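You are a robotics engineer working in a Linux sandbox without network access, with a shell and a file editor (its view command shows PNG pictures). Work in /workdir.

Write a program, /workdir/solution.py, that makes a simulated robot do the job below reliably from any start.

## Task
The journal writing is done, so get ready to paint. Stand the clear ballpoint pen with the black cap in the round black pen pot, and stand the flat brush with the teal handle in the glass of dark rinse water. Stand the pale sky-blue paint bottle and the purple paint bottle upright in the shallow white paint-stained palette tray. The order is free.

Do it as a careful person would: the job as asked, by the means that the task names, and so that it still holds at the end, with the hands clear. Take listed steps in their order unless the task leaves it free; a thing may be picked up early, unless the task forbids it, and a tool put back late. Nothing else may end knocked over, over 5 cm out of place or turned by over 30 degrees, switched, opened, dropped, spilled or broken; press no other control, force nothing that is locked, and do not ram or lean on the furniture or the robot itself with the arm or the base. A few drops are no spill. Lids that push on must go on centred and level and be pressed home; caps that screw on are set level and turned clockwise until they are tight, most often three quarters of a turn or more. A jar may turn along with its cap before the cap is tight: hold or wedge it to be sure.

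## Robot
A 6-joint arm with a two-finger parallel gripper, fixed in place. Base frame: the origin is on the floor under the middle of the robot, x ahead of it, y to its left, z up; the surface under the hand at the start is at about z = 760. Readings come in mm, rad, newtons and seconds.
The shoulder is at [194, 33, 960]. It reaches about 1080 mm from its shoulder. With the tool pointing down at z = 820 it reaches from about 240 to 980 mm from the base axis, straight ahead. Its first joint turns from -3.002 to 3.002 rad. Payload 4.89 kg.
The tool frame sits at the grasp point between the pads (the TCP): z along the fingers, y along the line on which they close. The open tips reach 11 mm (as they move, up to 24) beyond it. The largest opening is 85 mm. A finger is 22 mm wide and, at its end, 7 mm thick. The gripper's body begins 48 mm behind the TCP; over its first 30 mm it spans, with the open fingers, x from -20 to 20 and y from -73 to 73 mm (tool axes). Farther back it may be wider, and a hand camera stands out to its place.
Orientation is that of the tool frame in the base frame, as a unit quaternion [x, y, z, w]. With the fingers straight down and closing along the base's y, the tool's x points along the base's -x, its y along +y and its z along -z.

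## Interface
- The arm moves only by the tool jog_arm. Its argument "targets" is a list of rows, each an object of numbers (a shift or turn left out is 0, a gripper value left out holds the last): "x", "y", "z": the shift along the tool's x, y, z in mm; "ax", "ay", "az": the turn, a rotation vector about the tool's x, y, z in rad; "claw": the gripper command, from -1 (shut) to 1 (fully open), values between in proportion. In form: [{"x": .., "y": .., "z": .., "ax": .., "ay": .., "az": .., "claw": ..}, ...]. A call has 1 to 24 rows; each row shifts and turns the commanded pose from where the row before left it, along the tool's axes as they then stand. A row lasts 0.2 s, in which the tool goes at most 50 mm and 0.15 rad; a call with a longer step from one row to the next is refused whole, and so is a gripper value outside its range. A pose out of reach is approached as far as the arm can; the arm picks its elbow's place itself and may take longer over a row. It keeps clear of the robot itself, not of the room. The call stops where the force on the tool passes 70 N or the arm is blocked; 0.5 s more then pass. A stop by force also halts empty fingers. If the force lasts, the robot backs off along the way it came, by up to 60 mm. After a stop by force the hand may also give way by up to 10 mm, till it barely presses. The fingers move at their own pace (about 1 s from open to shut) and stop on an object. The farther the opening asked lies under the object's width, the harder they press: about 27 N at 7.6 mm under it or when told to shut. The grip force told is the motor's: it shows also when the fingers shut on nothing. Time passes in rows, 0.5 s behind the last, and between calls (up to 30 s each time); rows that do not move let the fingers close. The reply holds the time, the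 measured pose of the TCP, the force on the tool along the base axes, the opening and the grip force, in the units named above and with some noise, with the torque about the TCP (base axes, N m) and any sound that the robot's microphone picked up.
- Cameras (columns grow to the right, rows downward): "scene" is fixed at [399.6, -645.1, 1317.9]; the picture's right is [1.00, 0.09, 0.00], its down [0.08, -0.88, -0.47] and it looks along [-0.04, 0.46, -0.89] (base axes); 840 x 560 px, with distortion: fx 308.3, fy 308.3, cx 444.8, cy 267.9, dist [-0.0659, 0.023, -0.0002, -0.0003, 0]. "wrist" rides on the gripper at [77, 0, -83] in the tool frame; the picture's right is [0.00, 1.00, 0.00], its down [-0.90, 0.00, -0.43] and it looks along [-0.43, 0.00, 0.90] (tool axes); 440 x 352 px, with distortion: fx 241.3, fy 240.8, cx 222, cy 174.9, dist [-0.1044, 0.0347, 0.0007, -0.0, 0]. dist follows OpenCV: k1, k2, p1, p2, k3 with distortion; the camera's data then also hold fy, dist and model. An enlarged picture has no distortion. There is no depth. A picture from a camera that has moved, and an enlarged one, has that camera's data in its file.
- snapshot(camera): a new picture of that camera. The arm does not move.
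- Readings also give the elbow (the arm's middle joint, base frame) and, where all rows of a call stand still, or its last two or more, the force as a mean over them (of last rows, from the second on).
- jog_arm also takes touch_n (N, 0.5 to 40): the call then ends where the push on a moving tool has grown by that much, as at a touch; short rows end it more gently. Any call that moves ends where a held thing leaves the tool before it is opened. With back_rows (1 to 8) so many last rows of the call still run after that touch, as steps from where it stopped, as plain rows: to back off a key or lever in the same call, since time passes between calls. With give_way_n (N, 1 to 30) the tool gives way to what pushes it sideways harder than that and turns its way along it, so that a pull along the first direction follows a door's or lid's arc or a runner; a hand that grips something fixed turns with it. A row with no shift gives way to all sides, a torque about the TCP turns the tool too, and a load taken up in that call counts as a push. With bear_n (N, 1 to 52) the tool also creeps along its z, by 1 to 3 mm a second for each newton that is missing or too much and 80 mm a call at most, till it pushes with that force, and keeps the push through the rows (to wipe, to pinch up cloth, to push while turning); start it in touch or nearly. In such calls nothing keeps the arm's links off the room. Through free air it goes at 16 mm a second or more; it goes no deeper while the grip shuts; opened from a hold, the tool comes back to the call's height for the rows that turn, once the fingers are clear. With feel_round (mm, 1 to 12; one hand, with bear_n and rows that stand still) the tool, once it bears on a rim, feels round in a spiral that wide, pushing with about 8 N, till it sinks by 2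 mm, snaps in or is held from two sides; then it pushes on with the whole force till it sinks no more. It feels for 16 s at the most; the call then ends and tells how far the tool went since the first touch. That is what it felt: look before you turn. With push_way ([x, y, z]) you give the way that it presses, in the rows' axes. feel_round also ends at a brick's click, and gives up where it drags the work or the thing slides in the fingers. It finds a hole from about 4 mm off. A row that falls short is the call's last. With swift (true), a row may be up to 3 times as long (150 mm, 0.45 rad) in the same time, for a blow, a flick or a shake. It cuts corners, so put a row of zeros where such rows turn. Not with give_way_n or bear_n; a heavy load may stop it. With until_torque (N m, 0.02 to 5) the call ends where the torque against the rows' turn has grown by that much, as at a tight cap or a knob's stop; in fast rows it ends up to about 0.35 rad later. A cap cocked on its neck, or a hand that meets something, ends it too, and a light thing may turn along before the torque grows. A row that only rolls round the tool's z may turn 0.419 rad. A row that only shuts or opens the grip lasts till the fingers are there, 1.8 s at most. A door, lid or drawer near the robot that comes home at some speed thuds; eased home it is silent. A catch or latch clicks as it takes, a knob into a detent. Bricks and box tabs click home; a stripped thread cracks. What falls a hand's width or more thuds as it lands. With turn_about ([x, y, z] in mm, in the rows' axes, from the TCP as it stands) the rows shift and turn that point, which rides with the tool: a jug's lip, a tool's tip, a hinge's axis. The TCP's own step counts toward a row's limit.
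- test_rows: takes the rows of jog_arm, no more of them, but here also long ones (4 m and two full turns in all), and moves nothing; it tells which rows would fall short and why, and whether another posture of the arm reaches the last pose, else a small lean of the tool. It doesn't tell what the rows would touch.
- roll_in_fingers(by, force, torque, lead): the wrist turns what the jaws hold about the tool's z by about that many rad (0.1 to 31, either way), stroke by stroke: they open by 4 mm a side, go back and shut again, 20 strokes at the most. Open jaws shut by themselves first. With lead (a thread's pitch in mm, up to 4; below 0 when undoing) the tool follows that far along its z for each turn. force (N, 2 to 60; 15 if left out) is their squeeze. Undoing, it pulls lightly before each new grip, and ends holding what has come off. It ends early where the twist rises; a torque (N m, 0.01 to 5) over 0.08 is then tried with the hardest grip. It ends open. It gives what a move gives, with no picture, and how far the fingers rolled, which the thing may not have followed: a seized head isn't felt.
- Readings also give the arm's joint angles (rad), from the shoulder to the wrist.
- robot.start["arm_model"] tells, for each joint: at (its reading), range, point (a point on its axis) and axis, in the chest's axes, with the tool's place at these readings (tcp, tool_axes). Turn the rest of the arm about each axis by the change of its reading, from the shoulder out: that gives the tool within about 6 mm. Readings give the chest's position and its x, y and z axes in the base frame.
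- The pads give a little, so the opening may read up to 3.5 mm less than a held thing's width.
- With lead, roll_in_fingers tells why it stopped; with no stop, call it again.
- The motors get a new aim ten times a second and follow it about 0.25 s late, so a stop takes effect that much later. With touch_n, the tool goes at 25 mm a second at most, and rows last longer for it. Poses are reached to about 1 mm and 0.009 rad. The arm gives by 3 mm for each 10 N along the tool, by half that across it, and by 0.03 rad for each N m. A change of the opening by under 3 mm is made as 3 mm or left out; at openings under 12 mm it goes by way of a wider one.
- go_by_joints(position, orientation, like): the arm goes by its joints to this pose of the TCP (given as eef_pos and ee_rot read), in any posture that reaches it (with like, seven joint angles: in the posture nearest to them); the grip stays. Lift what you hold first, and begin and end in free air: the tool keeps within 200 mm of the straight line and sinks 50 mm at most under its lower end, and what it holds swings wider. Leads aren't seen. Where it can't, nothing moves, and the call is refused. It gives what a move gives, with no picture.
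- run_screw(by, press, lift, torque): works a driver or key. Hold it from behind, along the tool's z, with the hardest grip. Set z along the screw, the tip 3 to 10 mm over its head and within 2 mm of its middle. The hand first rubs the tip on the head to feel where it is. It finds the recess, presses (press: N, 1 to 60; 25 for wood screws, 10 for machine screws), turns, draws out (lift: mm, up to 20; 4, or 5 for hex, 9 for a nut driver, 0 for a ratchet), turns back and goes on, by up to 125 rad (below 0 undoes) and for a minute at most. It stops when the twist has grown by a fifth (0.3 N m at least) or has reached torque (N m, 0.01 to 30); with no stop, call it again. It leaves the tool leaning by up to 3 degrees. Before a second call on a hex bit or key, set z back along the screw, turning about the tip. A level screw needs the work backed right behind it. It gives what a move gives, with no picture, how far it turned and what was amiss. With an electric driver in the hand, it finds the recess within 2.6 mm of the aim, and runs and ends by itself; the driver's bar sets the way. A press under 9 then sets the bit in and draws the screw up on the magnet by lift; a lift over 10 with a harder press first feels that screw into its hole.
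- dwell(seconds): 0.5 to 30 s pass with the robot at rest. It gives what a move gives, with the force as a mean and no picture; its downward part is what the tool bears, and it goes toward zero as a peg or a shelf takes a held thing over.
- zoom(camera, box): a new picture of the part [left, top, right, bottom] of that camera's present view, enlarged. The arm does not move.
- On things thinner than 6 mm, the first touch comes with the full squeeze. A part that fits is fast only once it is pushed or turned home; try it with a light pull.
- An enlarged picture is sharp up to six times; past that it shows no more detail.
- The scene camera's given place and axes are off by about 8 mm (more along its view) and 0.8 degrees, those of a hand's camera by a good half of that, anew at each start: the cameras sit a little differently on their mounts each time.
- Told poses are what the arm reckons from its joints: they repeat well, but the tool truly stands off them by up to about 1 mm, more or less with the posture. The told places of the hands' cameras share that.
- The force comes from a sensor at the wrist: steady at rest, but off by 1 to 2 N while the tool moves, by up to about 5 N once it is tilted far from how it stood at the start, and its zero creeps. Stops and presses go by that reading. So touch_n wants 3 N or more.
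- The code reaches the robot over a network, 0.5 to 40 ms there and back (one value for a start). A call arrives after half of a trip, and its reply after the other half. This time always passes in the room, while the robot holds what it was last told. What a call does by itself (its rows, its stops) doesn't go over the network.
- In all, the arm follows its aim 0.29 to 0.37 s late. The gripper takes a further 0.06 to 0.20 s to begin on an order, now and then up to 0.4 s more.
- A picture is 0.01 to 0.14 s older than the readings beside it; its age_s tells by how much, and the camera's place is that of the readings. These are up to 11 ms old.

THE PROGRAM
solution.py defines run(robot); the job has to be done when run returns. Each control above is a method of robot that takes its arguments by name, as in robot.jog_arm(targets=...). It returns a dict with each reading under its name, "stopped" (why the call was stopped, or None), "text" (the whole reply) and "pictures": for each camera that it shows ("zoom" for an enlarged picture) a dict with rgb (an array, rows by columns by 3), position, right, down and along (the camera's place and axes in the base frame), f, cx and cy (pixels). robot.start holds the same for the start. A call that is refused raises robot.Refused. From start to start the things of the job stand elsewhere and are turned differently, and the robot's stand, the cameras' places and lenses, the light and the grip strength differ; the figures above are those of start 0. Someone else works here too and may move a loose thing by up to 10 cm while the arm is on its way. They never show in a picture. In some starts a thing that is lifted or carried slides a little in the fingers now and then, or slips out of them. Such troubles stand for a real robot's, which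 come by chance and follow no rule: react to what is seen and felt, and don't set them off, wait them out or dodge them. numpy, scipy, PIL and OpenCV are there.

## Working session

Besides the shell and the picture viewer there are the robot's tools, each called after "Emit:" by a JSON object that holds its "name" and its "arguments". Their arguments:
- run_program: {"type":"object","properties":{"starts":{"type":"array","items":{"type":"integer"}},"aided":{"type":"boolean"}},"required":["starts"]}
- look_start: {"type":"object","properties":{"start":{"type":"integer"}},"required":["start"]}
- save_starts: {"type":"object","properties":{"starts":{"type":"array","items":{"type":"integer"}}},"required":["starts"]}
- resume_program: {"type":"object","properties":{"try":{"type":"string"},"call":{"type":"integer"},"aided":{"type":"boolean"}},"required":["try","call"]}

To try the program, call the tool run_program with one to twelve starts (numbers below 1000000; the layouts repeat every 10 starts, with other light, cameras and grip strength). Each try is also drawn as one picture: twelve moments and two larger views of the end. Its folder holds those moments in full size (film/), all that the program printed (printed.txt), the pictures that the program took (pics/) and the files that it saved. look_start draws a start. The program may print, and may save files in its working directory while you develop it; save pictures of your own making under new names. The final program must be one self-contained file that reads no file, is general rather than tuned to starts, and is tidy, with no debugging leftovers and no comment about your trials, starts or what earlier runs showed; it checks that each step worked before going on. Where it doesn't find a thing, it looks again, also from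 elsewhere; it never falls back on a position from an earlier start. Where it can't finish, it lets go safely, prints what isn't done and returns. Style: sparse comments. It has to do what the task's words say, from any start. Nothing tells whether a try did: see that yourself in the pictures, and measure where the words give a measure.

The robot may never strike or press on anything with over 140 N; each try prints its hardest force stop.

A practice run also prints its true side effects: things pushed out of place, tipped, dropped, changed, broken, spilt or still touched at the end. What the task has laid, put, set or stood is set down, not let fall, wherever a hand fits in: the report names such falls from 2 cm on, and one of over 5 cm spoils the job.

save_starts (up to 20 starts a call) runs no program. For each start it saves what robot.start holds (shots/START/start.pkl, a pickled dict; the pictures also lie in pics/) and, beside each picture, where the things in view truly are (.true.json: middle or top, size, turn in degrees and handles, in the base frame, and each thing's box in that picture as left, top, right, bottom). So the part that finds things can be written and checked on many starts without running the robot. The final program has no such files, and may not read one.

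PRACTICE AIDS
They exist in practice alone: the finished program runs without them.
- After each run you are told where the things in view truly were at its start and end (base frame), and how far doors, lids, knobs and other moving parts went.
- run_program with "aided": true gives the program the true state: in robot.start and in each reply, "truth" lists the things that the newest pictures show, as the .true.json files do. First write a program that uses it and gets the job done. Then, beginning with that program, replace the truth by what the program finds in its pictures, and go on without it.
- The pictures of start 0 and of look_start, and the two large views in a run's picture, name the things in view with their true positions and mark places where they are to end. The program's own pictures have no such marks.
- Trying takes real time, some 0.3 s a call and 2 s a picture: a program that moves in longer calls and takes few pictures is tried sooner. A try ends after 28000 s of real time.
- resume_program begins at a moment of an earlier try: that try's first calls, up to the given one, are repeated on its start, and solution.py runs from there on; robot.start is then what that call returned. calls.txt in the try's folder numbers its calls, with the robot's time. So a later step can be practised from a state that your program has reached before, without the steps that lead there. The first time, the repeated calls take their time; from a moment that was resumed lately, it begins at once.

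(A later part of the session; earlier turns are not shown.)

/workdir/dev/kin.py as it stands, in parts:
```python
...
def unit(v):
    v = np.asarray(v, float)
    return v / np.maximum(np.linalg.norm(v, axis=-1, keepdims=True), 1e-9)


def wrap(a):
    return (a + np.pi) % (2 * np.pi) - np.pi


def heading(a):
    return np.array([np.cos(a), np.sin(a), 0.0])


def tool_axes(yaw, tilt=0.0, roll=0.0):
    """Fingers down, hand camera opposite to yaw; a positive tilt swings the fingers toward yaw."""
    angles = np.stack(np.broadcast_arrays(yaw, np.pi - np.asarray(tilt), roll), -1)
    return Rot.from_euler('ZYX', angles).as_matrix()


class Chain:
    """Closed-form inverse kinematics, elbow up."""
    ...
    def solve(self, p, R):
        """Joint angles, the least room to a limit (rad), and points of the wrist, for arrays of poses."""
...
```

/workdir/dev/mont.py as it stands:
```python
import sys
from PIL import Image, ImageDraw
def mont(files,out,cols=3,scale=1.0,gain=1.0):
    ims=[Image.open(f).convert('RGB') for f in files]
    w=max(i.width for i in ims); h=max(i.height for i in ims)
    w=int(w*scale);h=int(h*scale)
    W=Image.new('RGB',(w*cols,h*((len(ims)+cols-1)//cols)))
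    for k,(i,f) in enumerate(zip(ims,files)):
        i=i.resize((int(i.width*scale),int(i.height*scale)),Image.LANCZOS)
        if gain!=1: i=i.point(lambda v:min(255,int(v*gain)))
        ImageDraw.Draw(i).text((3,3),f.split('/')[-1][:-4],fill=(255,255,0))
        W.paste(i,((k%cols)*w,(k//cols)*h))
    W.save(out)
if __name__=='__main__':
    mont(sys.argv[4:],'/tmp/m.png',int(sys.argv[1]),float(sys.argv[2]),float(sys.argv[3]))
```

View /tmp/m.png

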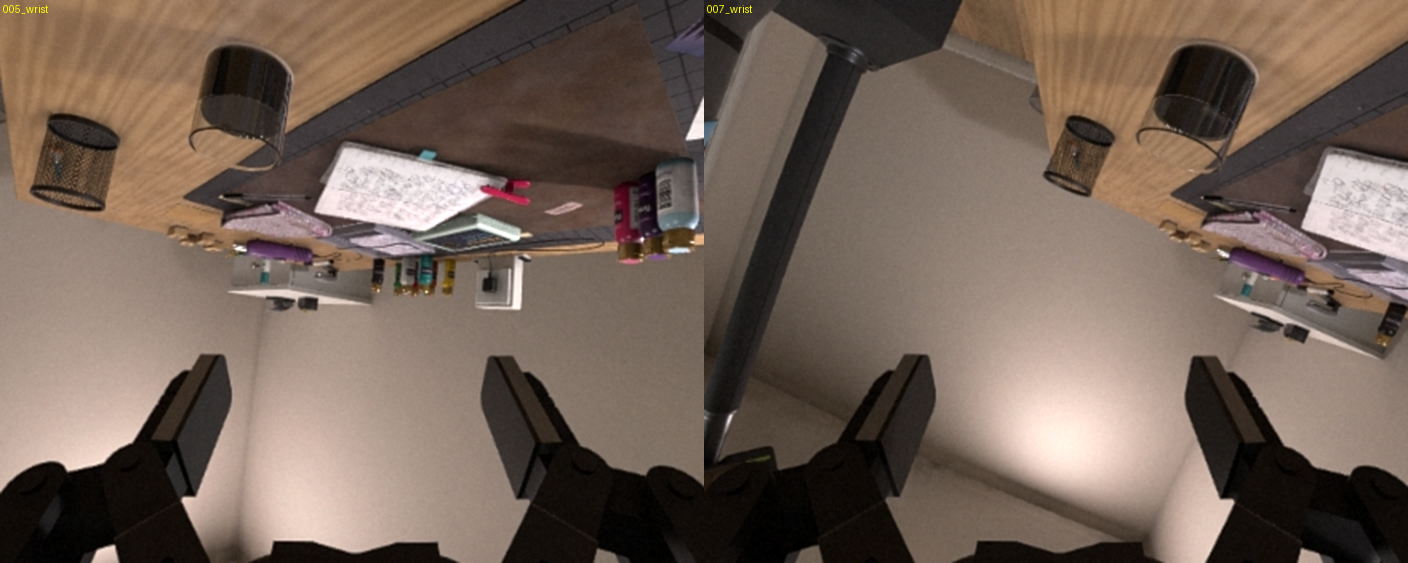

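```bash
cd /workdir && cat > dev/arm.py <<'EOF'
from kin import *

DESK = 760.0
FULL_OPEN = 85.0
TIP_REACH = 24.0


class Trouble(Exception):
    pass


def hand_balls(width):
    """The hand as balls: rows of x, y, z and radius in tool axes; the first eight are the fingers."""
    h = width / 2
    tips = [(x, s * (h + 5), z, 6.5) for x in (-5, 5) for s in (-1, 1) for z in (17, 2)]
    links = [(x, s * y, z, r) for s in (-1, 1) for x, y, z, r in (
        (6, h + 12, -18, 11), (-6, h + 12, -18, 11), (0, 0.6 * h + 30, -45, 17),
        (0, 0.25 * h + 47, -75, 18), (0, 16, -72, 23))]
    rest = [(0, 0, -125, 42), (0, 0, -180, 42), (82, 0, -100, 24), (-44, 0, -100, 24)]
    return np.array(tips + links + rest, float)


def clearance(points, radii, posts):
    """Least gap between balls (..., n, 3) and upright posts given as (x, y, radius, top)."""
    if not len(posts):
        return np.full(points.shape[:-2], 1e3)
    posts = np.asarray(posts, float)
    side = np.linalg.norm(points[..., None, :2] - posts[:, :2], axis=-1) - posts[:, 2]
    over = points[..., None, 2] - posts[:, 3]
    gap = np.hypot(np.maximum(side, 0), np.maximum(over, 0)) + np.minimum(np.maximum(side, over), 0)
    return (gap - radii[:, None]).min((-1, -2))


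def angles_of(R):
    """Yaw, tilt and roll of tool_axes."""
    yaw, pitch, roll = Rot.from_matrix(R @ tool_axes(0.0).T).as_euler('ZYX')
    return np.array([yaw, -pitch, -roll])


class Arm:
    def __init__(self, robot):
        self.robot = robot
        self.chain = Chain(robot.start)
        self.reply = robot.start
        self.p, self.R = self.measured()
        self.hook = None

    def measured(self):
        return np.array(self.reply['eef_pos'], float), Rot.from_quat(self.reply['ee_rot']).as_matrix()

    @property
    def width(self):
        return self.reply['width']

    def follow(self, poses, width=None, **options):
        """Runs through the poses, one per row; returns why it stopped early, if it did."""
        for first in range(0, len(poses), 24):
            rows = []
            for p, R in poses[first:first + 24]:
                step = np.r_[self.R.T @ (p - self.p), Rot.from_matrix(self.R.T @ R).as_rotvec()]
                rows.append(dict(zip(('x', 'y', 'z', 'ax', 'ay', 'az'), step.tolist())))
                if width is not None:
                    rows[-1]['claw'] = float(np.clip(2 * width / FULL_OPEN - 1, -1, 1))
                self.p, self.R = p, R
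            self.reply = self.robot.jog_arm(targets=rows, **options)
            if self.hook:
                self.hook(self)
            p, R = self.measured()
            off = np.linalg.norm(p - self.p) > 6 or Rot.from_matrix(R.T @ self.R).magnitude() > 0.05
            if self.reply['stopped'] or off:
                self.p, self.R = p, R
                return self.reply['stopped'] or 'fell short'
        return None

    @staticmethod
    def line(p0, a0, p1, a1, step=45.0):
        turn = np.linalg.norm(a1 - a0) + 0.3 * min(abs(a1[0] - a0[0]), abs(a1[2] - a0[2]))
        n = int(np.ceil(max(np.linalg.norm(p1 - p0) / step, turn / min(0.14, step / 200), 1)))
        s = np.arange(1, n + 1)[:, None] / n
        return list(zip(p0 + s * (p1 - p0), tool_axes(*(a0 + s * (a1 - a0)).T)))

    def shift(self, to, step=40.0, **options):
        a = angles_of(self.R)
        return self.follow(self.line(self.p, a, np.asarray(to, float), a, step), **options)

    def grip(self, width):
        self.follow([(self.p, self.R)], width=width)

    def smooth(self, poses):
        p, R = map(np.array, zip((self.p, self.R), *poses))
        q, room, _ = self.chain.solve(p, R)
        return room[1:].min() > min(room[0], 0) - 0.02 and np.abs(np.diff(q, axis=0)).max() < 0.6

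    def travel(self, p, R, height, step=45.0, **options):
        """Goes to a pose by way of the given height, turning whichever way the wrist allows."""
        a0, a1 = angles_of(self.R), angles_of(R)
        up = lambda v: np.array([v[0], v[1], max(v[2], height)])
        turn = wrap(a1[0] - a0[0])
        for detour in (0, 1, 2):
            for way in (turn, turn - np.sign(turn) * 2 * np.pi):
                a1[0] = a0[0] + way
                stops = [(self.p, a0), (up(self.p), a0), (up(p), a1), (p, a1)]
                if detour:
                    stops[2:2] = [(self.easy_reach(up(self.p) + s * (up(p) - up(self.p))),
                                   np.array([a0[0] + s * way, 0, 0]))
                                  for s in ((0.5,) if detour == 1 else (0.1, 0.5, 0.9))]
                poses = [pose for A, B in zip(stops, stops[1:]) if np.abs(np.r_[A[0] - B[0], A[1] - B[1]]).max() > 1e-3
                         for pose in self.line(*A, *B, step)]
                if not poses:
                    return None
                if self.smooth(poses):
                    return self.follow(poses, **options)
        raise Trouble('no way for the arm')

    def easy_reach(self, p):
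        out = (p - self.chain.base) * [1, 1, 0]
        return p + unit(out) * (np.clip(np.linalg.norm(out), 450, 700) - np.linalg.norm(out))

    def rate(self, points, R, width, posts):
        """For candidate moves, points (n, stops, 3) at axes R (n, 3, 3): joint room, gap and joint travel."""
        R = np.broadcast_to(R[:, None], points.shape + (3,))
        q, room, wrist = self.chain.solve(points, R)
        balls = hand_balls(width)
        centres = np.concatenate([points[..., None, :] + np.einsum('...ij,kj->...ki', R, balls[:, :3]), wrist], -2)
        radii = np.r_[balls[:, 3], [65] * 3]
        gap = clearance(centres, radii, posts)
        gap = np.minimum(gap, (centres[..., -7:, 2] - radii[-7:]).min(-1) - (DESK + 45))
        room = np.where(np.ptp(q[..., 5], axis=1) > 2, -1, room.min(1))
        now = self.chain.solve(self.p, self.R)[0]
        return room, gap.min(1), np.abs(q[:, 0] - now).max(-1)
EOF
cat > dev/aided.py <<'EOF'
from arm import *
import itertools, json
def grid(*axes):
    return np.array(list(itertools.product(*axes)), float).T

class Job:
    def __init__(s, robot):
        s.robot=robot; s.arm=Arm(robot); s.arm.hook=s.hook; s.T={}; s.held=None; s.last={}
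        s.robot_truth(robot.start)
    def robot_truth(s,r):
        for t in r['truth']:
            n=t['name']
            if n=='paint bottle':
                c=np.array(t['centre']); B=[k for k in ('blue','purple','pink') if k in s.T]
                same=[k for k in B if k==s.held and np.linalg.norm(c-s.arm.p)<70]
                near=[k for k in B if np.linalg.norm(s.T[k]['c']-c)<15]
                if near: n=near[0]
                elif len(B)<2: n=('blue','purple')[len(B)]
                else:
                    order=[x for x in r['truth'] if x['name']=='paint bottle']
                    i=order.index(t); n=('blue','purple','pink')[i]
            if n=='palette tray' and 'top' not in t: continue
            if n in ('blue','purple','pink','ballpoint pen','pen cap','pen pot','rinse glass','flat brush','palette tray'):
                s.T[n]=dict(c=np.array(t.get('centre',t.get('top'))),yaw=np.radians(t['yaw']),tilt=t.get('tilt'))
    def hook(s,arm):
        s.robot_truth(arm.reply); p,R=arm.measured()
        msg=''
        for n,t in s.T.items():
            if n==s.held or (n=='pen cap' and s.held=='ballpoint pen'):
                msg+=f" [{n} in tool {np.round(R.T@(t['c']-p)).astype(int).tolist()} tilt {t['tilt']}]"
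            elif n in s.last and np.linalg.norm(s.last[n]-t['c'])>1.5: msg+=f" MOVED {n} {s.last[n].tolist()}->{t['c'].tolist()} tilt {t['tilt']} yaw {np.degrees(t['yaw']):.0f}"
            s.last[n]=t['c']
        print(f"{arm.reply['t']:.1f} p={np.round(p).astype(int).tolist()} w={arm.width} F={arm.reply['contact_force']} {arm.reply['stopped'] or ''}{msg}")
    def posts(s,skip):
        P=[]
        for n,r,top in (('blue',17.5,862),('purple',17.5,862),('pink',17.5,862),('pen pot',40,858),('rinse glass',39,840)):
            if n in s.T and n not in skip: P.append((*s.T[n]['c'][:2],r,top))
        return P
    def best(s,pts,R,width,posts,cost,want=8):
        room,gap,far=s.arm.rate(pts,R,width,posts)
        score=np.minimum(gap,want)/want*3+np.minimum(room,0.3)*6-0.1*far-cost
        score[room<0.02]=-1e3
        i=np.argmax(score); print('  best',np.degrees(angles_of(R[i])).round(),'room',room[i].round(2),'gap',gap[i].round(1))
        return i
    def bottle(s,name,side):
        arm=s.arm; print('==',name)
        for _ in range(3):
            c=s.T[name]['c'].copy()
            yaw,tilt=grid(np.radians(np.arange(0,360,5)),np.radians([0,10,20,30,40]))
            R=tool_axes(yaw,tilt); g=np.array([c[0],c[1],763+60.])
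            pts=np.stack([g-90*R[:,:,2],g-45*R[:,:,2],g+0*R[:,:,2],g+[0,0,60]+0*R[:,:,2]],1)
            i=s.best(pts,R,50,s.posts([name]),np.abs(tilt-0.3),want=6)
            arm.travel(pts[i,0],R[i],920,width=52)
            s.robot.snapshot(camera='wrist')
            if np.linalg.norm(s.T[name]['c']-c)>3: continue
            arm.shift(g,20)
            s.robot.snapshot(camera='wrist')
            if np.linalg.norm(s.T[name]['c']-c)>3: arm.shift(pts[i,0]); continue
            break
        arm.grip(0); s.held=name
        s.robot.snapshot(camera='wrist')
        arm.shift(g+[0,0,60],15); t0=tilt[i]
        for _ in range(3):
            tr=s.T['palette tray']; c=tr['c'].copy(); g=c+side*38*heading(tr['yaw'])+[0,0,60]
            yaw=np.radians(np.arange(0,360,10)); R=tool_axes(yaw,t0)
            pts=np.stack([g+[0,0,110]+0*R[:,:,2],g+0*R[:,:,2],g-70*R[:,:,2]],1)
            i=s.best(pts,R,55,s.posts([name]),0,want=25)
            out=unit((arm.p-arm.chain.base)*[1,1,0])
            if _==0: arm.shift(arm.p+[0,0,50]-0*out,20)
            arm.travel(pts[i,0],R[i],930,step=30)
            s.robot.snapshot(camera='wrist')
            if np.linalg.norm(s.T['palette tray']['c']-c)<3: break
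        arm.shift(g+[0,0,25],25)
        arm.shift(g-[0,0,10],2.5,touch_n=4)
        s.robot.snapshot(camera='wrist')
        s.held=None; arm.grip(55)
        arm.shift(arm.p-70*arm.R[:,2],20)
    def stick(s,name,cup,L,half,lean):
        arm=s.arm; print('==',name)
        def axis():
            t=s.T[name]
            if name=='flat brush': return t['c'],heading(t['yaw'])
            return t['c'],unit((t['c']-s.T['pen cap']['c'])*[1,1,0])
        for _ in range(3):
            c,u=axis(); tip=c+half*u; hold=tip-L*u
            dy,beta=grid(np.radians([0,-4,4,-8,8]),np.radians([20,10,0,30]))
            R=tool_axes(np.arctan2(-u[1],-u[0])+dy,-beta)
            low=24*np.cos(beta)+11*np.sin(beta)
            z0=c[2]-5
            g=hold-R[:,:,2]*((low-5)/np.cos(beta))[:,None]
            g=hold-R[:,:,2]*20; g[:,2]=z0+low
            pts=np.stack([g+[0,0,100],g+[0,0,40],g],1)
            i=s.best(pts,R,32,s.posts([]),np.abs(beta-0.35)+3*np.abs(dy),want=12)
            arm.travel(pts[i,0],R[i],960,width=85)
            s.robot.snapshot(camera='wrist')
            if np.linalg.norm(s.T[name]['c']-c)>3: continue
            arm.shift(g[i]+[0,0,10],25,width=32)
            s.robot.snapshot(camera='wrist')
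            if np.linalg.norm(s.T[name]['c']-c)>3: arm.shift(pts[i,0]); continue
            break
        print('  expect z',g[i][2])
        arm.shift(g[i]-[0,0,6],1.5,touch_n=4)
        arm.shift(arm.p+[0,0,2.5],2.5)
        arm.grip(0); s.held=name
        s.robot.snapshot(camera='wrist')
        p,Rm=arm.measured(); tip_t=Rm.T@(tip-p); tip_t[1]=0; b=beta[i]
        arm.shift(arm.p+[0,0,40],15)
        s.robot.snapshot(camera='wrist')
        rim,floor={'pen pot':(858,767),'rinse glass':(840,769)}[cup]
        for _ in range(3):
            c=s.T[cup]['c'].copy()
            yaw=np.radians(np.arange(0,360,10)); R=tool_axes(yaw,np.pi/2-b-lean)
            h=np.stack([np.cos(yaw),np.sin(yaw),0*yaw],1)
            a=np.array([c[0],c[1],rim+25.])-R@tip_t
            e=np.array([c[0],c[1],floor])-h*(rim-floor)*np.tan(lean)/2-R@tip_t
            pts=np.stack([a,a-[0,0,25],e,e-60*R[:,:,2]],1)
            i=s.best(pts,R,32,s.posts([]),0,want=15)
            arm.travel(a[i],R[i],980,step=30)
            s.robot.snapshot(camera='wrist')
            if np.linalg.norm(s.T[cup]['c']-c)<3: break
        arm.shift(a[i]-[0,0,25],15)
        arm.shift(e[i]+[0,0,15],15)
        s.robot.snapshot(camera='wrist')
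        print('  expect z',e[i][2])
        arm.shift(e[i]-[0,0,8],1.5,touch_n=3)
        arm.shift(arm.p+[0,0,1.5],2.5)
        s.robot.snapshot(camera='wrist')
        s.held=None; arm.grip(32)
        arm.shift(arm.p-60*arm.R[:,2],20)
        s.robot.snapshot(camera='wrist')
        print('  rest',s.T[name],s.T[cup])
def run(robot):
    j=Job(robot)
    r=robot.snapshot(camera='wrist')
    b=j.T['blue']['c']; az=np.arctan2(b[1],b[0]-60)
    j.arm.travel(np.array([60,0,1050])+700*heading(az),tool_axes(az),1000)
    j.robot_truth(robot.snapshot(camera='wrist'))
    j.bottle('blue',1); j.bottle('purple',-1)
    j.stick('flat brush','rinse glass',120,100,np.radians(30))
    j.stick('ballpoint pen','pen pot',132,72,np.radians(29))
    j.arm.shift(j.arm.p+[0,0,80])
    robot.dwell(seconds=2)
EOF
cat > solution.py <<'EOF'
import sys; sys.path.insert(0,'/workdir/dev')
from aided import run
EOF
cd dev; python3 -c "
from arm import *
print(angles_of(tool_axes(2.5,0.4,0.2)), angles_of(tool_axes(-1,-0.4,-0.2)))"
```

```text
[2.5 0.4 0.2] [-1.  -0.4 -0.2]
```

Emit:
{"name": "run_program", "arguments": {"starts": [0], "aided": true}}

```text
start 0: the program ran to its end; ended at 122 s after 81 calls; force stops 0; side effects: none; picture: runs/005_start0/film.png
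truly, at the start (base frame, mm): ballpoint pen middle [363.0, -661.0, 768.0], turned -175.0 degrees; pen pot middle [161.0, -467.0, 809.0], turned -179.0 degrees; flat brush middle [14.0, -586.0, 765.0], turned 49.0 degrees; rinse glass middle [424.0, -341.0, 800.0], turned 29.0 degrees; paint bottle middle [867.0, -438.0, 807.0], turned 37.0 degrees; palette tray top [606.0, -57.0, 764.0], turned -112.0 degrees; paint bottle middle [869.0, -473.0, 807.0], turned -73.0 degrees; pen cap middle [295.0, -669.0, 769.0], turned -175.0 degrees
truly, at the end (base frame, mm): ballpoint pen middle [158.0, -472.0, 823.0], turned -168.0 degrees; pen pot middle [161.0, -467.0, 809.0], turned -179.0 degrees; flat brush middle [14.0, -586.0, 765.0], turned 49.0 degrees; rinse glass middle [424.0, -341.0, 800.0], turned 29.0 degrees; paint bottle middle [592.0, -91.0, 808.0], turned -3.0 degrees; paint bottle middle [621.0, -22.0, 808.0], turned -88.0 degrees; pen cap middle [133.0, -504.0, 879.0], turned -168.0 degrees
truly, parts that move: blue paint flip lid turns from 0 (shut) to 150 (open) degrees: -0 at the start, -0 to -0 on the way, -0 at the end; purple paint flip lid turns from 0 (shut) to 150 (open) degrees: -0 at the start, -0 to -0 on the way, -0 at the end; pink paint flip lid turns from 0 (shut) to 150 (open) degrees: -0 at the start, -0 to -0 on the way, -0 at the end; pink clip jaw turns from 0 (shut) to 34 (open) degrees: 11.9 at the start, 11.9 to 11.9 on the way, 11.9 at the end; journal front pages turns from 0 (shut) to 183 (open) degrees: 180.8 at the start, 180.8 to 180.8 on the way, 180.8 at the end; written journal page turns from 0 (shut) to 181 (open) degrees: -0 at the start, -0 to -0 on the way, -0 at the end; stamp case lid turns from 0 (shut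) to 175 (open) degrees: -0 at the start, -0 to -0 on the way, -0 at the end; blank journal page turns from 0 (shut) to 181 (open) degrees: -0 at the start, -0 to -0 on the way, -0 at the end
, -332, 887] w=0.0 F=[0.2, 0.0, 0.1]  [flat brush in tool [-473, -152, -13] tilt 0]
90.6 p=[424, -332, 890] w=0.0 F=[0.3, 0.1, -0.3]  [flat brush in tool [-474, -152, -10] tilt 0]
92.1 p=[424, -332, 890] w=31.9 F=[0.1, 0.3, -0.2] 
93.6 p=[413, -345, 946] w=31.9 F=[0.8, 0.1, -1.0] 
  rest {'c': array([  14., -586.,  765.]), 'yaw': np.float64(0.8552113334772214), 'tilt': 0} {'c': array([ 424., -341.,  800.]), 'yaw': np.float64(0.5061454830783556), 'tilt': 0}
== ballpoint pen
  best [-173.  -20.   -0.] room 0.64 gap 39.2
96.5 p=[297, -670, 889] w=85.2 F=[-0.3, -0.1, 0.8] 
98.0 p=[297, -669, 798] w=31.6 F=[0.2, -0.3, 0.6] 
  expect z 789.3148444754441
100.5 p=[297, -670, 789] w=31.6 F=[-0.2, 0.3, 1.2] stopped in row 10: the force on the tool changed by as much as was asked; the commanded pose now lies on the row's line, as far along as the tool got
101.4 p=[298, -669, 791] w=31.6 F=[-0.4, 0.1, 0.4] 
102.7 p=[297, -670, 792] w=12.8 F=[0.0, -0.1, 0.6] 
104.0 p=[298, -669, 832] w=12.8 F=[0.3, -0.2, 0.3]  [ballpoint pen in tool [55, 0, 44] tilt 89] [pen cap in tool [-9, 0, 20] tilt 89]
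  best [-130.   41.   -0.] room 0.49 gap 19.2
107.7 p=[132, -502, 1015] w=12.8 F=[-0.3, -0.6, 0.4]  [ballpoint pen in tool [55, 0, 44] tilt 28] [pen cap in tool [-10, 0, 19] tilt 28]
108.8 p=[132, -502, 990] w=12.8 F=[-0.5, -0.6, 0.9]  [ballpoint pen in tool [55, 0, 45] tilt 28] [pen cap in tool [-9, 0, 20] tilt 28]
110.7 p=[148, -482, 914] w=12.8 F=[-0.7, -0.7, 1.0]  [ballpoint pen in tool [55, 0, 45] tilt 28] [pen cap in tool [-9, 0, 20] tilt 28]
  expect z 899.8037149779798
114.5 p=[148, -483, 896] w=12.8 F=[-0.5, -0.4, 1.3] stopped in row 16: the force on the tool changed by as much as was asked; the commanded pose now lies on the row's line, as far along as the tool got [ballpoint pen in tool [55, 0, 43] tilt 29] [pen cap in tool [-10, 0, 20] tilt 28]
115.4 p=[148, -483, 896] w=12.8 F=[-0.5, -0.4, 0.6]  [ballpoint pen in tool [55, 0, 44] tilt 28] [pen cap in tool [-10, 0, 20] tilt 28]
116.7 p=[148, -483, 896] w=31.9 F=[-0.4, -0.5, 0.8]  MOVED ballpoint pen [156.0, -474.0, 827.0]->[158.0, -472.0, 823.0] tilt 35 yaw -168 MOVED pen cap [135.0, -499.0, 888.0]->[133.0, -504.0, 879.0] tilt 35 yaw -168
118.0 p=[173, -452, 942] w=31.9 F=[-0.6, -0.7, 0.2] 
  rest {'c': array([ 158., -472.,  823.]), 'yaw': np.float64(-2.9321531433504737), 'tilt': 35} {'c': array([ 161., -467.,  809.]), 'yaw': np.float64(-3.12413936106985), 'tilt': 0}
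119.1 p=[173, -452, 1022] w=31.9 F=[-0.6, -0.7, 0.3]
```

```bash
cd /workdir/runs/005_start0; sed 's/stopped in row.*got/TOUCH/' printed.txt | cut -c1-150 | head -44; cd pics; python3 /workdir/dev/mont.py 5 0.8 1.4 $(ls *wrist.png | sed -n '3,7p;13,27p')
```

```text
2.6 p=[675, -333, 1050] w=85.2 F=[0.2, -0.4, 0.0] 
== blue
  best [-70.  20.  -0.] room 0.49 gap 6.5
4.7 p=[856, -409, 907] w=52.4 F=[-0.4, -0.4, 2.0] 
6.4 p=[867, -438, 823] w=52.4 F=[-0.2, -0.5, 1.7] 
8.0 p=[867, -438, 822] w=33.1 F=[-0.8, -0.7, 1.8] 
9.5 p=[867, -438, 882] w=33.1 F=[-0.4, -0.5, 0.4]  [blue in tool [5, 0, 14] tilt 0]
  best [-110.   20.   -0.] room 0.64 gap 60.9
10.8 p=[867, -438, 932] w=33.1 F=[0.0, -0.7, 0.3]  [blue in tool [5, 0, 15] tilt 0]
14.5 p=[592, -92, 934] w=33.1 F=[0.0, -0.6, 0.0]  [blue in tool [5, 0, 14] tilt 0]
16.0 p=[592, -92, 848] w=33.1 F=[-0.4, -0.6, 0.4]  [blue in tool [5, 0, 15] tilt 0]
19.0 p=[592, -91, 823] w=33.1 F=[-0.4, -0.5, 1.5] TOUCH [blue in tool [5, 0, 14] tilt 0]
20.3 p=[592, -91, 823] w=54.8 F=[-0.4, -0.5, 1.1] 
21.8 p=[600, -69, 889] w=54.8 F=[-0.4, -0.6, 0.2] 
== purple
  best [-95.  40.  -0.] room 0.35 gap 5.8
25.1 p=[875, -416, 892] w=51.6 F=[-0.4, -1.3, 2.0] 
26.8 p=[870, -473, 822] w=51.6 F=[-0.4, -0.7, 2.2] 
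28.3 p=[870, -473, 823] w=34.8 F=[-0.6, -0.8, 2.7]  MOVED pink [859.0, -506.0, 807.0]->[861.0, -507.0, 807.0] tilt 0 yaw -61
29.8 p=[870, -473, 882] w=34.8 F=[-0.3, -1.3, 0.5]  [purple in tool [10, 0, 12] tilt 0]
  best [-110.   40.   -0.] room 0.49 gap 18.9
31.1 p=[870, -473, 932] w=34.8 F=[-1.0, -0.7, 0.7]  [purple in tool [10, 0, 12] tilt 0]
35.4 p=[621, -22, 934] w=34.8 F=[0.0, -1.1, 0.4]  [purple in tool [9, 0, 11] tilt 0]
36.9 p=[621, -22, 849] w=34.8 F=[-0.7, -1.2, 1.2]  [purple in tool [9, 0, 11] tilt 0]
40.0 p=[621, -22, 823] w=34.8 F=[-0.2, -0.9, 2.2] TOUCH [purple in tool [9, 0, 12] tilt 0]
41.3 p=[621, -22, 823] w=54.8 F=[-0.3, -0.7, 1.7] 
42.8 p=[636, 21, 877] w=54.8 F=[-0.7, -0.6, 1.0] 
== flat brush
  best [-131.  -20.   -0.] room 0.69 gap 36.2
47.7 p=[36, -568, 957] w=85.2 F=[0.5, 0.8, -0.6] 
49.3 p=[36, -568, 955] w=31.9 F=[0.3, 0.6, -0.5] 
  expect z 786.3148444754441
54.8 p=[29, -576, 923] w=31.9 F=[0.2, 0.6, 0.0] 
60.3 p=[22, -584, 889] w=31.9 F=[0.4, 1.0, -0.1] 
65.8 p=[16, -592, 856] w=31.9 F=[0.0, 0.0, -0.2] 
71.3 p=[10, -599, 824] w=31.9 F=[0.4, 0.3, 0.2] 
72.2 p=[10, -599, 826] w=31.9 F=[-0.1, 0.1, -0.4] 
73.4 p=[10, -599, 826] w=0.0 F=[-0.1, 0.2, -0.5] 
74.8 p=[9, -600, 865] w=0.0 F=[0.2, 0.4, -0.8]  [flat brush in tool [-15, -5, 100] tilt 0]
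  best [-90.  40.  -0.] room 0.48 gap 33.9
76.3 p=[9, -599, 957] w=0.0 F=[0.1, 0.4, -0.8]  [flat brush in tool [-42, -4, 188] tilt 0]
81.8 p=[310, -420, 964] w=0.0 F=[0.0, 0.1, -0.5]  [flat brush in tool [-361, -121, 102] tilt 0]
84.3 p=[424, -353, 967] w=0.0 F=[-0.6, 0.5, -0.4]  [flat brush in tool [-480, -166, 70] tilt 0]
85.8 p=[424, -332, 911] w=0.0 F=[0.2, 0.1, 0.0]  [flat brush in tool [-480, -152, 10] tilt 0]
```

View /tmp/m.png

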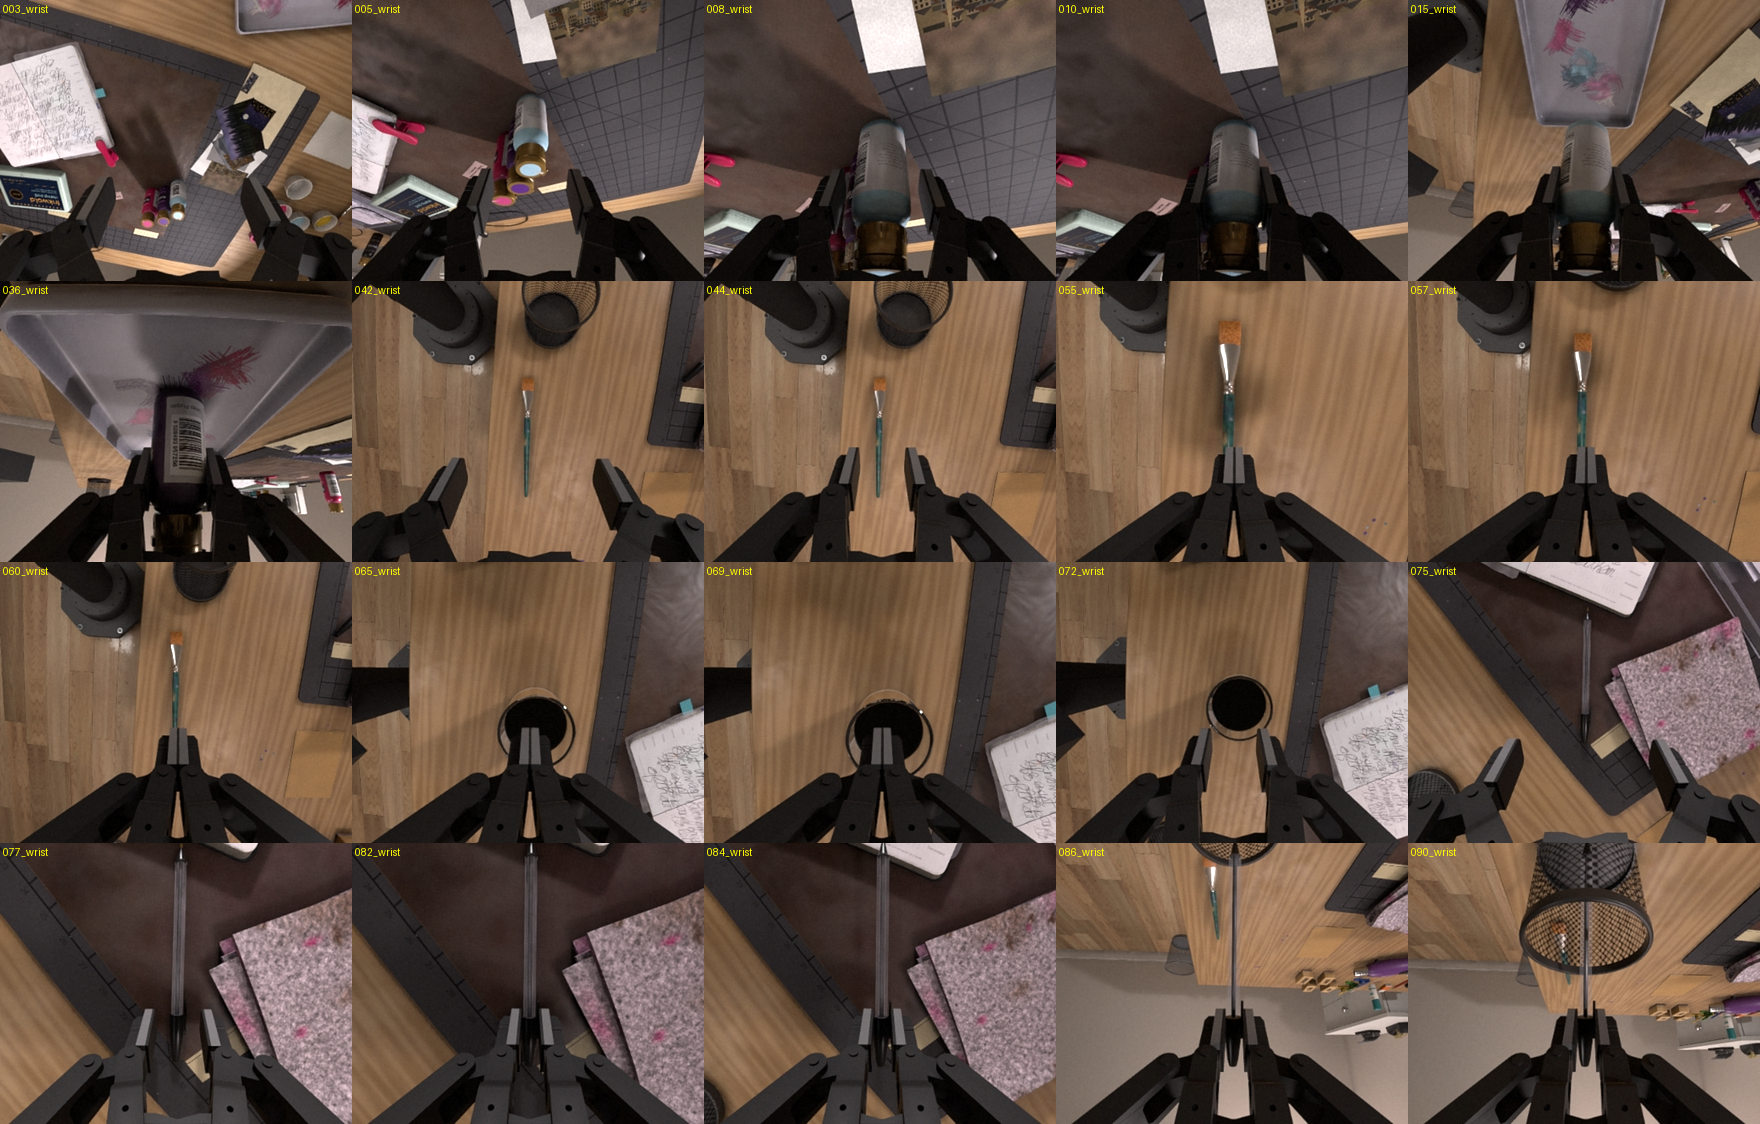

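```bash
cd /workdir; cat > solution.py <<'EOF'
import sys; sys.path.insert(0,'/workdir/dev')
from arm import *
def run(robot):
    a=Arm(robot)
    a.hook=lambda a: print(' | '.join(l for l in a.reply['text'].split('\n') if not l.startswith(('chest','torque','contact','gripper','width'))), a.reply['stopped'],[k for k in a.reply if k not in robot.start])
    R=tool_axes(np.radians(-131),np.radians(-20))
    print(a.travel(np.array([9,-600,886.]),R,960))
    d=a.R.T@(np.array([9,-600,800.])-a.p)
    print(robot.test_rows(targets=[dict(x=d[0],y=d[1],z=d[2])])['text'])
    print(a.shift([9,-600,800.],25))
    for p in ([9,-600,800.],[-100,-600,800.],[-200,-600,900.],[-100,-400,900.],[-100,-800,900.],[-100,600,900.]):
        d=a.R.T@(np.array(p)-a.p)
        print(p,robot.test_rows(targets=[dict(x=d[0],y=d[1],z=d[2])])['text'])
EOF
```

```text
(no output)
```

Emit:
{"name": "run_program", "arguments": {"starts": [0]}}

```text
start 0: the program ran to its end; ended at 6 s after 9 calls; force stops 0; side effects: none; picture: runs/006_start0/film.png
truly, at the start (base frame, mm): ballpoint pen middle [363.0, -661.0, 768.0], turned -175.0 degrees; pen pot middle [161.0, -467.0, 809.0], turned -179.0 degrees; flat brush middle [14.0, -586.0, 765.0], turned 49.0 degrees; rinse glass middle [424.0, -341.0, 800.0], turned 29.0 degrees; paint bottle middle [867.0, -438.0, 807.0], turned 37.0 degrees; palette tray top [606.0, -57.0, 764.0], turned -112.0 degrees; paint bottle middle [869.0, -473.0, 807.0], turned -73.0 degrees; pen cap middle [295.0, -669.0, 769.0], turned -175.0 degrees
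truly, at the end (base frame, mm): ballpoint pen middle [363.0, -661.0, 768.0], turned -175.0 degrees; pen pot middle [161.0, -467.0, 809.0], turned -179.0 degrees; flat brush middle [14.0, -586.0, 765.0], turned 49.0 degrees; rinse glass middle [424.0, -341.0, 800.0], turned 29.0 degrees; paint bottle middle [867.0, -438.0, 807.0], turned 37.0 degrees; palette tray top [606.0, -57.0, 764.0], turned -112.0 degrees; paint bottle middle [869.0, -473.0, 807.0], turned -73.0 degrees; kraft art board middle [125.0, -839.0, 761.0], turned -42.0 degrees; pen cap middle [295.0, -669.0, 769.0], turned -175.0 degrees; paint towel middle [333.0, -798.0, 774.0], its own corners [[364.0, -690.0, 766.0], [353.0, -693.0, 772.0], [343.0, -685.0, 776.0], [368.0, -695.0, 783.0]], 27% lying open
t: 4.5 | eef_pos: [9.3, -599.5, 886.9] | ee_rot: [0.895, 0.411, 0.158, -0.074] | joint angles: [-1.929, 0.531, 0.0, 1.517, 1.716, 1.454, 0.332] | elbow: [-9.0, -204.1, 1327.0] | joints allow a turn about the tool's z of: [2.618, -3.316] None ["joints allow a turn about the tool's z of"]
None
every row is in reach
t: 6.0 | eef_pos: [8.9, -599.9, 800.9] | ee_rot: [0.895, 0.411, 0.158, -0.074] | joint angles: [-1.929, 0.639, 0.0, 1.59, 1.899, 1.454, 0.33] | elbow: [-21.9, -240.2, 1300.9] | joints allow a turn about the tool's z of: [2.618, -3.316] None ["joints allow a turn about the tool's z of"]
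None
[9, -600, 800.0] every row is in reach
[-100, -600, 800.0] would fall short: row 1 (row 1: the arm would meet the robot's body; short by 58.0 mm and 0.0 rad; no clear posture reaches the last pose from here; it does with the tool turned by [0.157, 0.192, 0.087] rad about the base axes)
[-200, -600, 900.0] would fall short: row 1 (row 1: the arm would meet the robot's body; short by 187.0 mm and 0.0 rad; no clear posture reaches the last pose from here; it does with the tool turned by [0.314, 0.367, 0.175] rad about the base axes)
[-100, -400, 900.0] would fall short: row 1 (row 1: the arm would meet the robot's body; short by 216.0 mm and 0.0 rad; no clear posture reaches the last pose from here)
[-100, -800, 900.0] every row is in reach
[-100, 600, 900.0] would fall short: row 1 (row 1: the arm would meet the robot's body; short by 1167.0 mm and 0.0 rad; another posture of the arm reaches the last pose)
```

```bash
cd /workdir; cat runs/006_start0/printed.txt | head -c 1500
```

```text
t: 4.5 | eef_pos: [9.3, -599.5, 886.9] | ee_rot: [0.895, 0.411, 0.158, -0.074] | joint angles: [-1.929, 0.531, 0.0, 1.517, 1.716, 1.454, 0.332] | elbow: [-9.0, -204.1, 1327.0] | joints allow a turn about the tool's z of: [2.618, -3.316] None ["joints allow a turn about the tool's z of"]
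None
every row is in reach
t: 6.0 | eef_pos: [8.9, -599.9, 800.9] | ee_rot: [0.895, 0.411, 0.158, -0.074] | joint angles: [-1.929, 0.639, 0.0, 1.59, 1.899, 1.454, 0.33] | elbow: [-21.9, -240.2, 1300.9] | joints allow a turn about the tool's z of: [2.618, -3.316] None ["joints allow a turn about the tool's z of"]
None
[9, -600, 800.0] every row is in reach
[-100, -600, 800.0] would fall short: row 1 (row 1: the arm would meet the robot's body; short by 58.0 mm and 0.0 rad; no clear posture reaches the last pose from here; it does with the tool turned by [0.157, 0.192, 0.087] rad about the base axes)
[-200, -600, 900.0] would fall short: row 1 (row 1: the arm would meet the robot's body; short by 187.0 mm and 0.0 rad; no clear posture reaches the last pose from here; it does with the tool turned by [0.314, 0.367, 0.175] rad about the base axes)
[-100, -400, 900.0] would fall short: row 1 (row 1: the arm would meet the robot's body; short by 216.0 mm and 0.0 rad; no clear posture reaches the last pose from here)
[-100, -800, 900.0] every row is in reach
[-100, 600, 900.0] would fall short: row 1 (row 1: the arm would meet the robot's body; short by 1167.0 mm and 0.0 rad; another posture of the ar
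```

```bash
cd /workdir; cat > solution.py <<'EOF'
import sys,time,pickle,re; sys.path.insert(0,'/workdir/dev')
from arm import *
def run(robot):
    a=Arm(robot); rng=np.random.default_rng(0); out=[]; t=time.time()
    for sgn in (-1,1):
      az0=sgn*1.1
      a.travel(np.array([60,0,1000.])+600*heading(az0),tool_axes(az0),1000)
      for k in range(250 if sgn<0 else 80):
        r=rng.uniform(280,880); z=rng.uniform(790,1200); tilt=rng.uniform(-.3,.3)
        rows=[];p,R=a.p,a.R;P=[]
        for az in az0+sgn*np.arange(0,24)*(0.055 if sgn<0 else 0.085):
            p1=np.array([60,0,z])+r*heading(az); R1=tool_axes(az,tilt)
            st=np.r_[R.T@(p1-p),Rot.from_matrix(R.T@R1).as_rotvec()]
            rows.append(dict(zip(('x','y','z','ax','ay','az'),st.tolist()))); p,R=p1,R1; P.append((p1,R1))
        if a.chain.solve(*P[0])[1]<0: continue
        txt=robot.test_rows(targets=rows)['text']
        out.append((sgn,r,z,tilt,[a.chain.solve(*x)[0] for x in P],txt))
    print(time.time()-t,len(out)); pickle.dump(out,open('/workdir/dev/mast.pkl','wb'))
EOF
python3 - <<'EOF'
import pickle,numpy as np,cv2
A=np.zeros((3,3));b=np.zeros(3)
for i,uv in ((10,(292,258)),(4,(236,241)),(7,(203,497))):
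    c=pickle.load(open(f'/workdir/shots/{i}/start.pkl','rb'))['pictures']['scene']
    K=np.array([[c['f'],0,c['cx']],[0,c['fy'],c['cy']],[0,0,1]])
    x,y=cv2.undistortPoints(np.array([[uv]],float),K,c['dist'])[0,0]
    d=x*c['right']+y*c['down']+c['along']; d/=np.linalg.norm(d); M=np.eye(3)-np.outer(d,d); A+=M; b+=M@c['position']
print(np.linalg.solve(A,b))
EOF
```

```text
[ -88.18501637 -175.25554118  803.54946186]
```

Emit:
{"name": "run_program", "arguments": {"starts": [3]}}

```text
start 3: the program ran to its end; ended at 24 s after 302 calls; force stops 0; side effects: none; picture: runs/007_start3/film.png
truly, at the start (base frame, mm): ballpoint pen middle [674.0, -311.0, 768.0], turned -130.0 degrees; pen pot middle [538.0, -468.0, 811.0], turned 95.0 degrees; flat brush middle [337.0, -472.0, 765.0], turned 104.0 degrees; rinse glass middle [511.0, -118.0, 800.0], turned 75.0 degrees; paint bottle middle [873.0, 203.0, 807.0], turned 82.0 degrees; palette tray top [382.0, 81.0, 764.0], turned 80.0 degrees; paint bottle middle [898.0, 180.0, 807.0], turned -28.0 degrees; journal front pages middle [748.0, -70.0, 771.0], turned to 180.8 degrees (shut 0.0, open 183.0); pink clip jaw middle [821.0, 24.0, 783.0], turned to 11.9 degrees (shut 0.0, open 34.0); pink clip middle [823.0, 26.0, 771.0], turned -136.0 degrees; palette tray middle [382.0, 81.0, 769.0], turned 80.0 degrees; blue paint flip lid middle [873.0, 203.0, 859.0], turned to -0.0 degrees (shut 0.0, open 150.0); paint bottle cap middle [873.0, 203.0, 848.0], turned 82.0 degrees; pink paint flip lid middle [916.0, 149.0, 859.0], turned to -0.0 degrees (shut 0.0, open 150.0); purple paint flip lid middle [899.0, 180.0, 859.0], turned to -0.0 degrees (shut 0.0, open 150.0); paint bottle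 cap middle [898.0, 180.0, 848.0], turned -28.0 degrees
truly, at the end (base frame, mm): ballpoint pen middle [674.0, -311.0, 768.0], turned -130.0 degrees; pen pot middle [538.0, -468.0, 811.0], turned 95.0 degrees; flat brush middle [337.0, -472.0, 765.0], turned 104.0 degrees; rinse glass middle [511.0, -118.0, 800.0], turned 75.0 degrees; paint bottle middle [873.0, 203.0, 807.0], turned 82.0 degrees; palette tray top [382.0, 81.0, 764.0], turned 80.0 degrees; paint bottle middle [898.0, 180.0, 807.0], turned -28.0 degrees; white art board middle [655.0, 530.0, 761.0], turned -4.0 degrees; pebble picture offcut middle [600.0, 265.0, 764.0], its own corners [[582.0, 277.0, 764.0], [579.0, 261.0, 764.0], [618.0, 253.0, 763.0], [621.0, 269.0, 764.0]], 100% lying open; cream paper sheet middle [642.0, 313.0, 763.0], its own corners [[571.0, 377.0, 763.0], [564.0, 257.0, 763.0], [713.0, 248.0, 763.0], [721.0, 368.0, 763.0]], 100% lying open
truly, parts that move: journal front pages turns from 0 (shut) to 183 (open) degrees: 180.8 at the start, 180.8 to 180.8 on the way, 180.8 at the end; pink clip jaw turns from 0 (shut) to 34 (open) degrees: 11.9 at the start, 11.9 to 11.9 on the way, 11.9 at the end; blue paint flip lid turns from 0 (shut) to 150 (open) degrees: -0 at the start, -0 to -0 on the way, -0 at the end; pink paint flip lid turns from 0 (shut) to 150 (open) degrees: -0 at the start, -0 to -0 on the way, -0 at the end; purple paint flip lid turns from 0 (shut) to 150 (open) degrees: -0 at the start, -0 to -0 on the way, -0 at the end
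130.3881058692932 300
```

```bash
cd /workdir; python3 - <<'EOF'
import pickle,re,numpy as np
out=pickle.load(open('dev/mast.pkl','rb'))
print(set(re.sub(r'[-\d.]+','#',o[5])[:110] for o in out).__len__())
for sgn in (-1,1):
  rows=[]
  for s,r,z,tilt,Q,txt in out:
    if s!=sgn: continue
    m=re.search(r'\(row (\d+): ([^;]*)',txt)
    if not m: rows.append((Q[0][1],Q[0][2],Q[-1][0],np.nan,'ok',r,z)); continue
    k=int(m.group(1))-1
    rows.append((Q[0][1],Q[0][2],Q[k-1][0] if k else np.nan,Q[k][0],m.group(2)[:22],r,z))
  rows.sort()
  for x in rows[::(5 if sgn<0 else 5)]: print(sgn,np.round(x[:4],2),x[4],int(x[5]),int(x[6]))
EOF
```

```text
18
-1 [-0.63  2.14 -2.05 -2.1 ] the arm would meet the 320 1107
-1 [-0.55  2.29 -1.95 -2.01] the arm would meet the 330 1028
-1 [-0.44  2.08 -1.89 -1.95] the arm would meet the 296 1063
-1 [-0.4   2.28 -1.9  -1.95] the arm would meet the 324 985
-1 [-0.35  1.96 -1.86 -1.91] the arm would meet the 297 1084
-1 [-0.31  2.25 -1.87 -1.92] the arm would meet the 344 975
-1 [-0.3   2.09 -1.85 -1.9 ] the arm would meet the 335 1027
-1 [-0.29  2.04 -1.84 -1.89] the arm would meet the 354 1042
-1 [-0.19  1.88 -1.86 -1.91] the arm would meet the 427 1087
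-1 [-0.15  1.58 -1.85 -1.9 ] the arm would meet the 396 1177
-1 [-0.13  1.68 -1.95 -2.  ] the arm would meet the 493 1165
-1 [-0.09  1.63 -1.99 -2.05] the arm would meet the 438 1143
-1 [-0.05  1.56 -1.98 -2.04] the arm would meet the 423 1149
-1 [-0.    1.53 -1.97 -2.03] the arm would meet the 517 1163
-1 [ 0.    1.88 -1.98 -2.04] the arm would meet the 501 1026
-1 [ 0.03  2.07 -1.99 -2.05] the arm would meet the 469 944
-1 [ 0.06  1.79 -1.96 -2.02] the arm would meet the 494 1024
-1 [ 0.09  1.38 -1.95 -2.01] the arm would meet the 544 1181
-1 [ 0.11  1.52 -1.95 -2.  ] the arm would meet the 568 1123
-1 [ 0.15  1.37 -2.   -2.05] the arm would meet the 563 1157
-1 [ 0.21  1.88 -1.95 -2.01] the arm would meet the 603 971
-1 [ 0.22  1.3  -1.99 -2.04] the arm would meet the 536 1135
-1 [ 0.24  2.08 -1.97 -2.03] the arm would meet the 490 860
-1 [ 0.28  1.68 -1.88 -1.93] the arm would meet the 642 1001
-1 [ 0.31  1.12 -1.86 -1.92] the arm would meet the 570 1158
-1 [ 0.33  1.57 -1.87 -1.92] the arm would meet the 592 979
-1 [ 0.36  1.53 -1.86 -1.92] the arm would meet the 595 980
-1 [ 0.4   1.7  -1.87 -1.92] the arm would meet the 565 895
-1 [ 0.41  1.57 -1.86 -1.92] the arm would meet the 710 988
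-1 [ 0.43  1.09 -1.9  -1.96] the arm would meet the 706 1136
-1 [ 0.46  1.77 -1.87 -1.93] the arm would meet the 671 891
-1 [ 0.47  1.44 -1.91 -1.96] the arm would meet the 734 1000
-1 [ 0.51  0.81 -1.9  -1.95] the arm would meet the 709 1192
-1 [ 0.54  1.91 -1.94 -1.99] the arm would meet the 614 794
-1 [ 0.57  0.95 -1.94 -2.  ] the arm would meet the 682 1082
-1 [ 0.61  1.45 -1.95 -2.01] the arm would meet the 644 868
-1 [ 0.64  1.3  -1.94 -2.  ] the arm would meet the 662 900
-1 [ 0.66  0.92 -1.99 -2.05] the arm would meet the 737 1041
-1 [ 0.74  1.36 -2.05 -2.11] the arm would meet the 715 823
-1 [ 0.76  0.79 -2.04 -2.09] the arm would meet the 765 1019
-1 [ 0.81  1.   -2.09 -2.15] the arm would meet the 801 919
-1 [ 0.83  1.07 -2.15 -2.2 ] the arm would meet the 814 883
-1 [ 0.89  0.63 -2.31 -2.36] the arm would meet the 808 999
-1 [ 0.91  0.25 -2.53   nan] ok 791 1127
-1 [ 0.97  0.58 -2.52   nan] ok 836 961
-1 [ 1.05  0.6  -2.52   nan] ok 812 882
1 [-0.61  2.22   nan  0.6 ] the arm would meet the 324 1070
1 [-0.43  2.4    nan  0.66] the arm would meet the 289 942
1 [-0.31  2.24  0.72  0.8 ] the arm would meet the 331 974
1 [-0.17  2.73  1.53  1.61] the arm would meet the 327 833
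1 [-0.12  1.73  1.65  1.74] the arm would meet the 388 1106
1 [-0.04  1.53  1.84  1.93] the arm would meet the 543 1198
1 [0.1  1.82 2.12 2.2 ] the arm would meet the 565 1028
1 [0.22 1.51 2.15 2.23] the arm would meet the 575 1065
1 [0.35 2.35 2.14 2.23] the arm would meet the 492 794
1 [0.41 1.88 2.14 2.23] the arm would meet the 618 868
1 [0.47 1.39 2.18 2.26] the arm would meet the 725 1007
1 [0.56 1.79 2.16 2.24] the arm would meet the 655 821
1 [0.74 0.95 2.12 2.2 ] the arm would meet the 844 1015
1 [0.78 1.3  2.11 2.2 ] the arm would meet the 735 820
1 [0.95 0.27 2.13 2.21] the arm would meet the 824 1098
```

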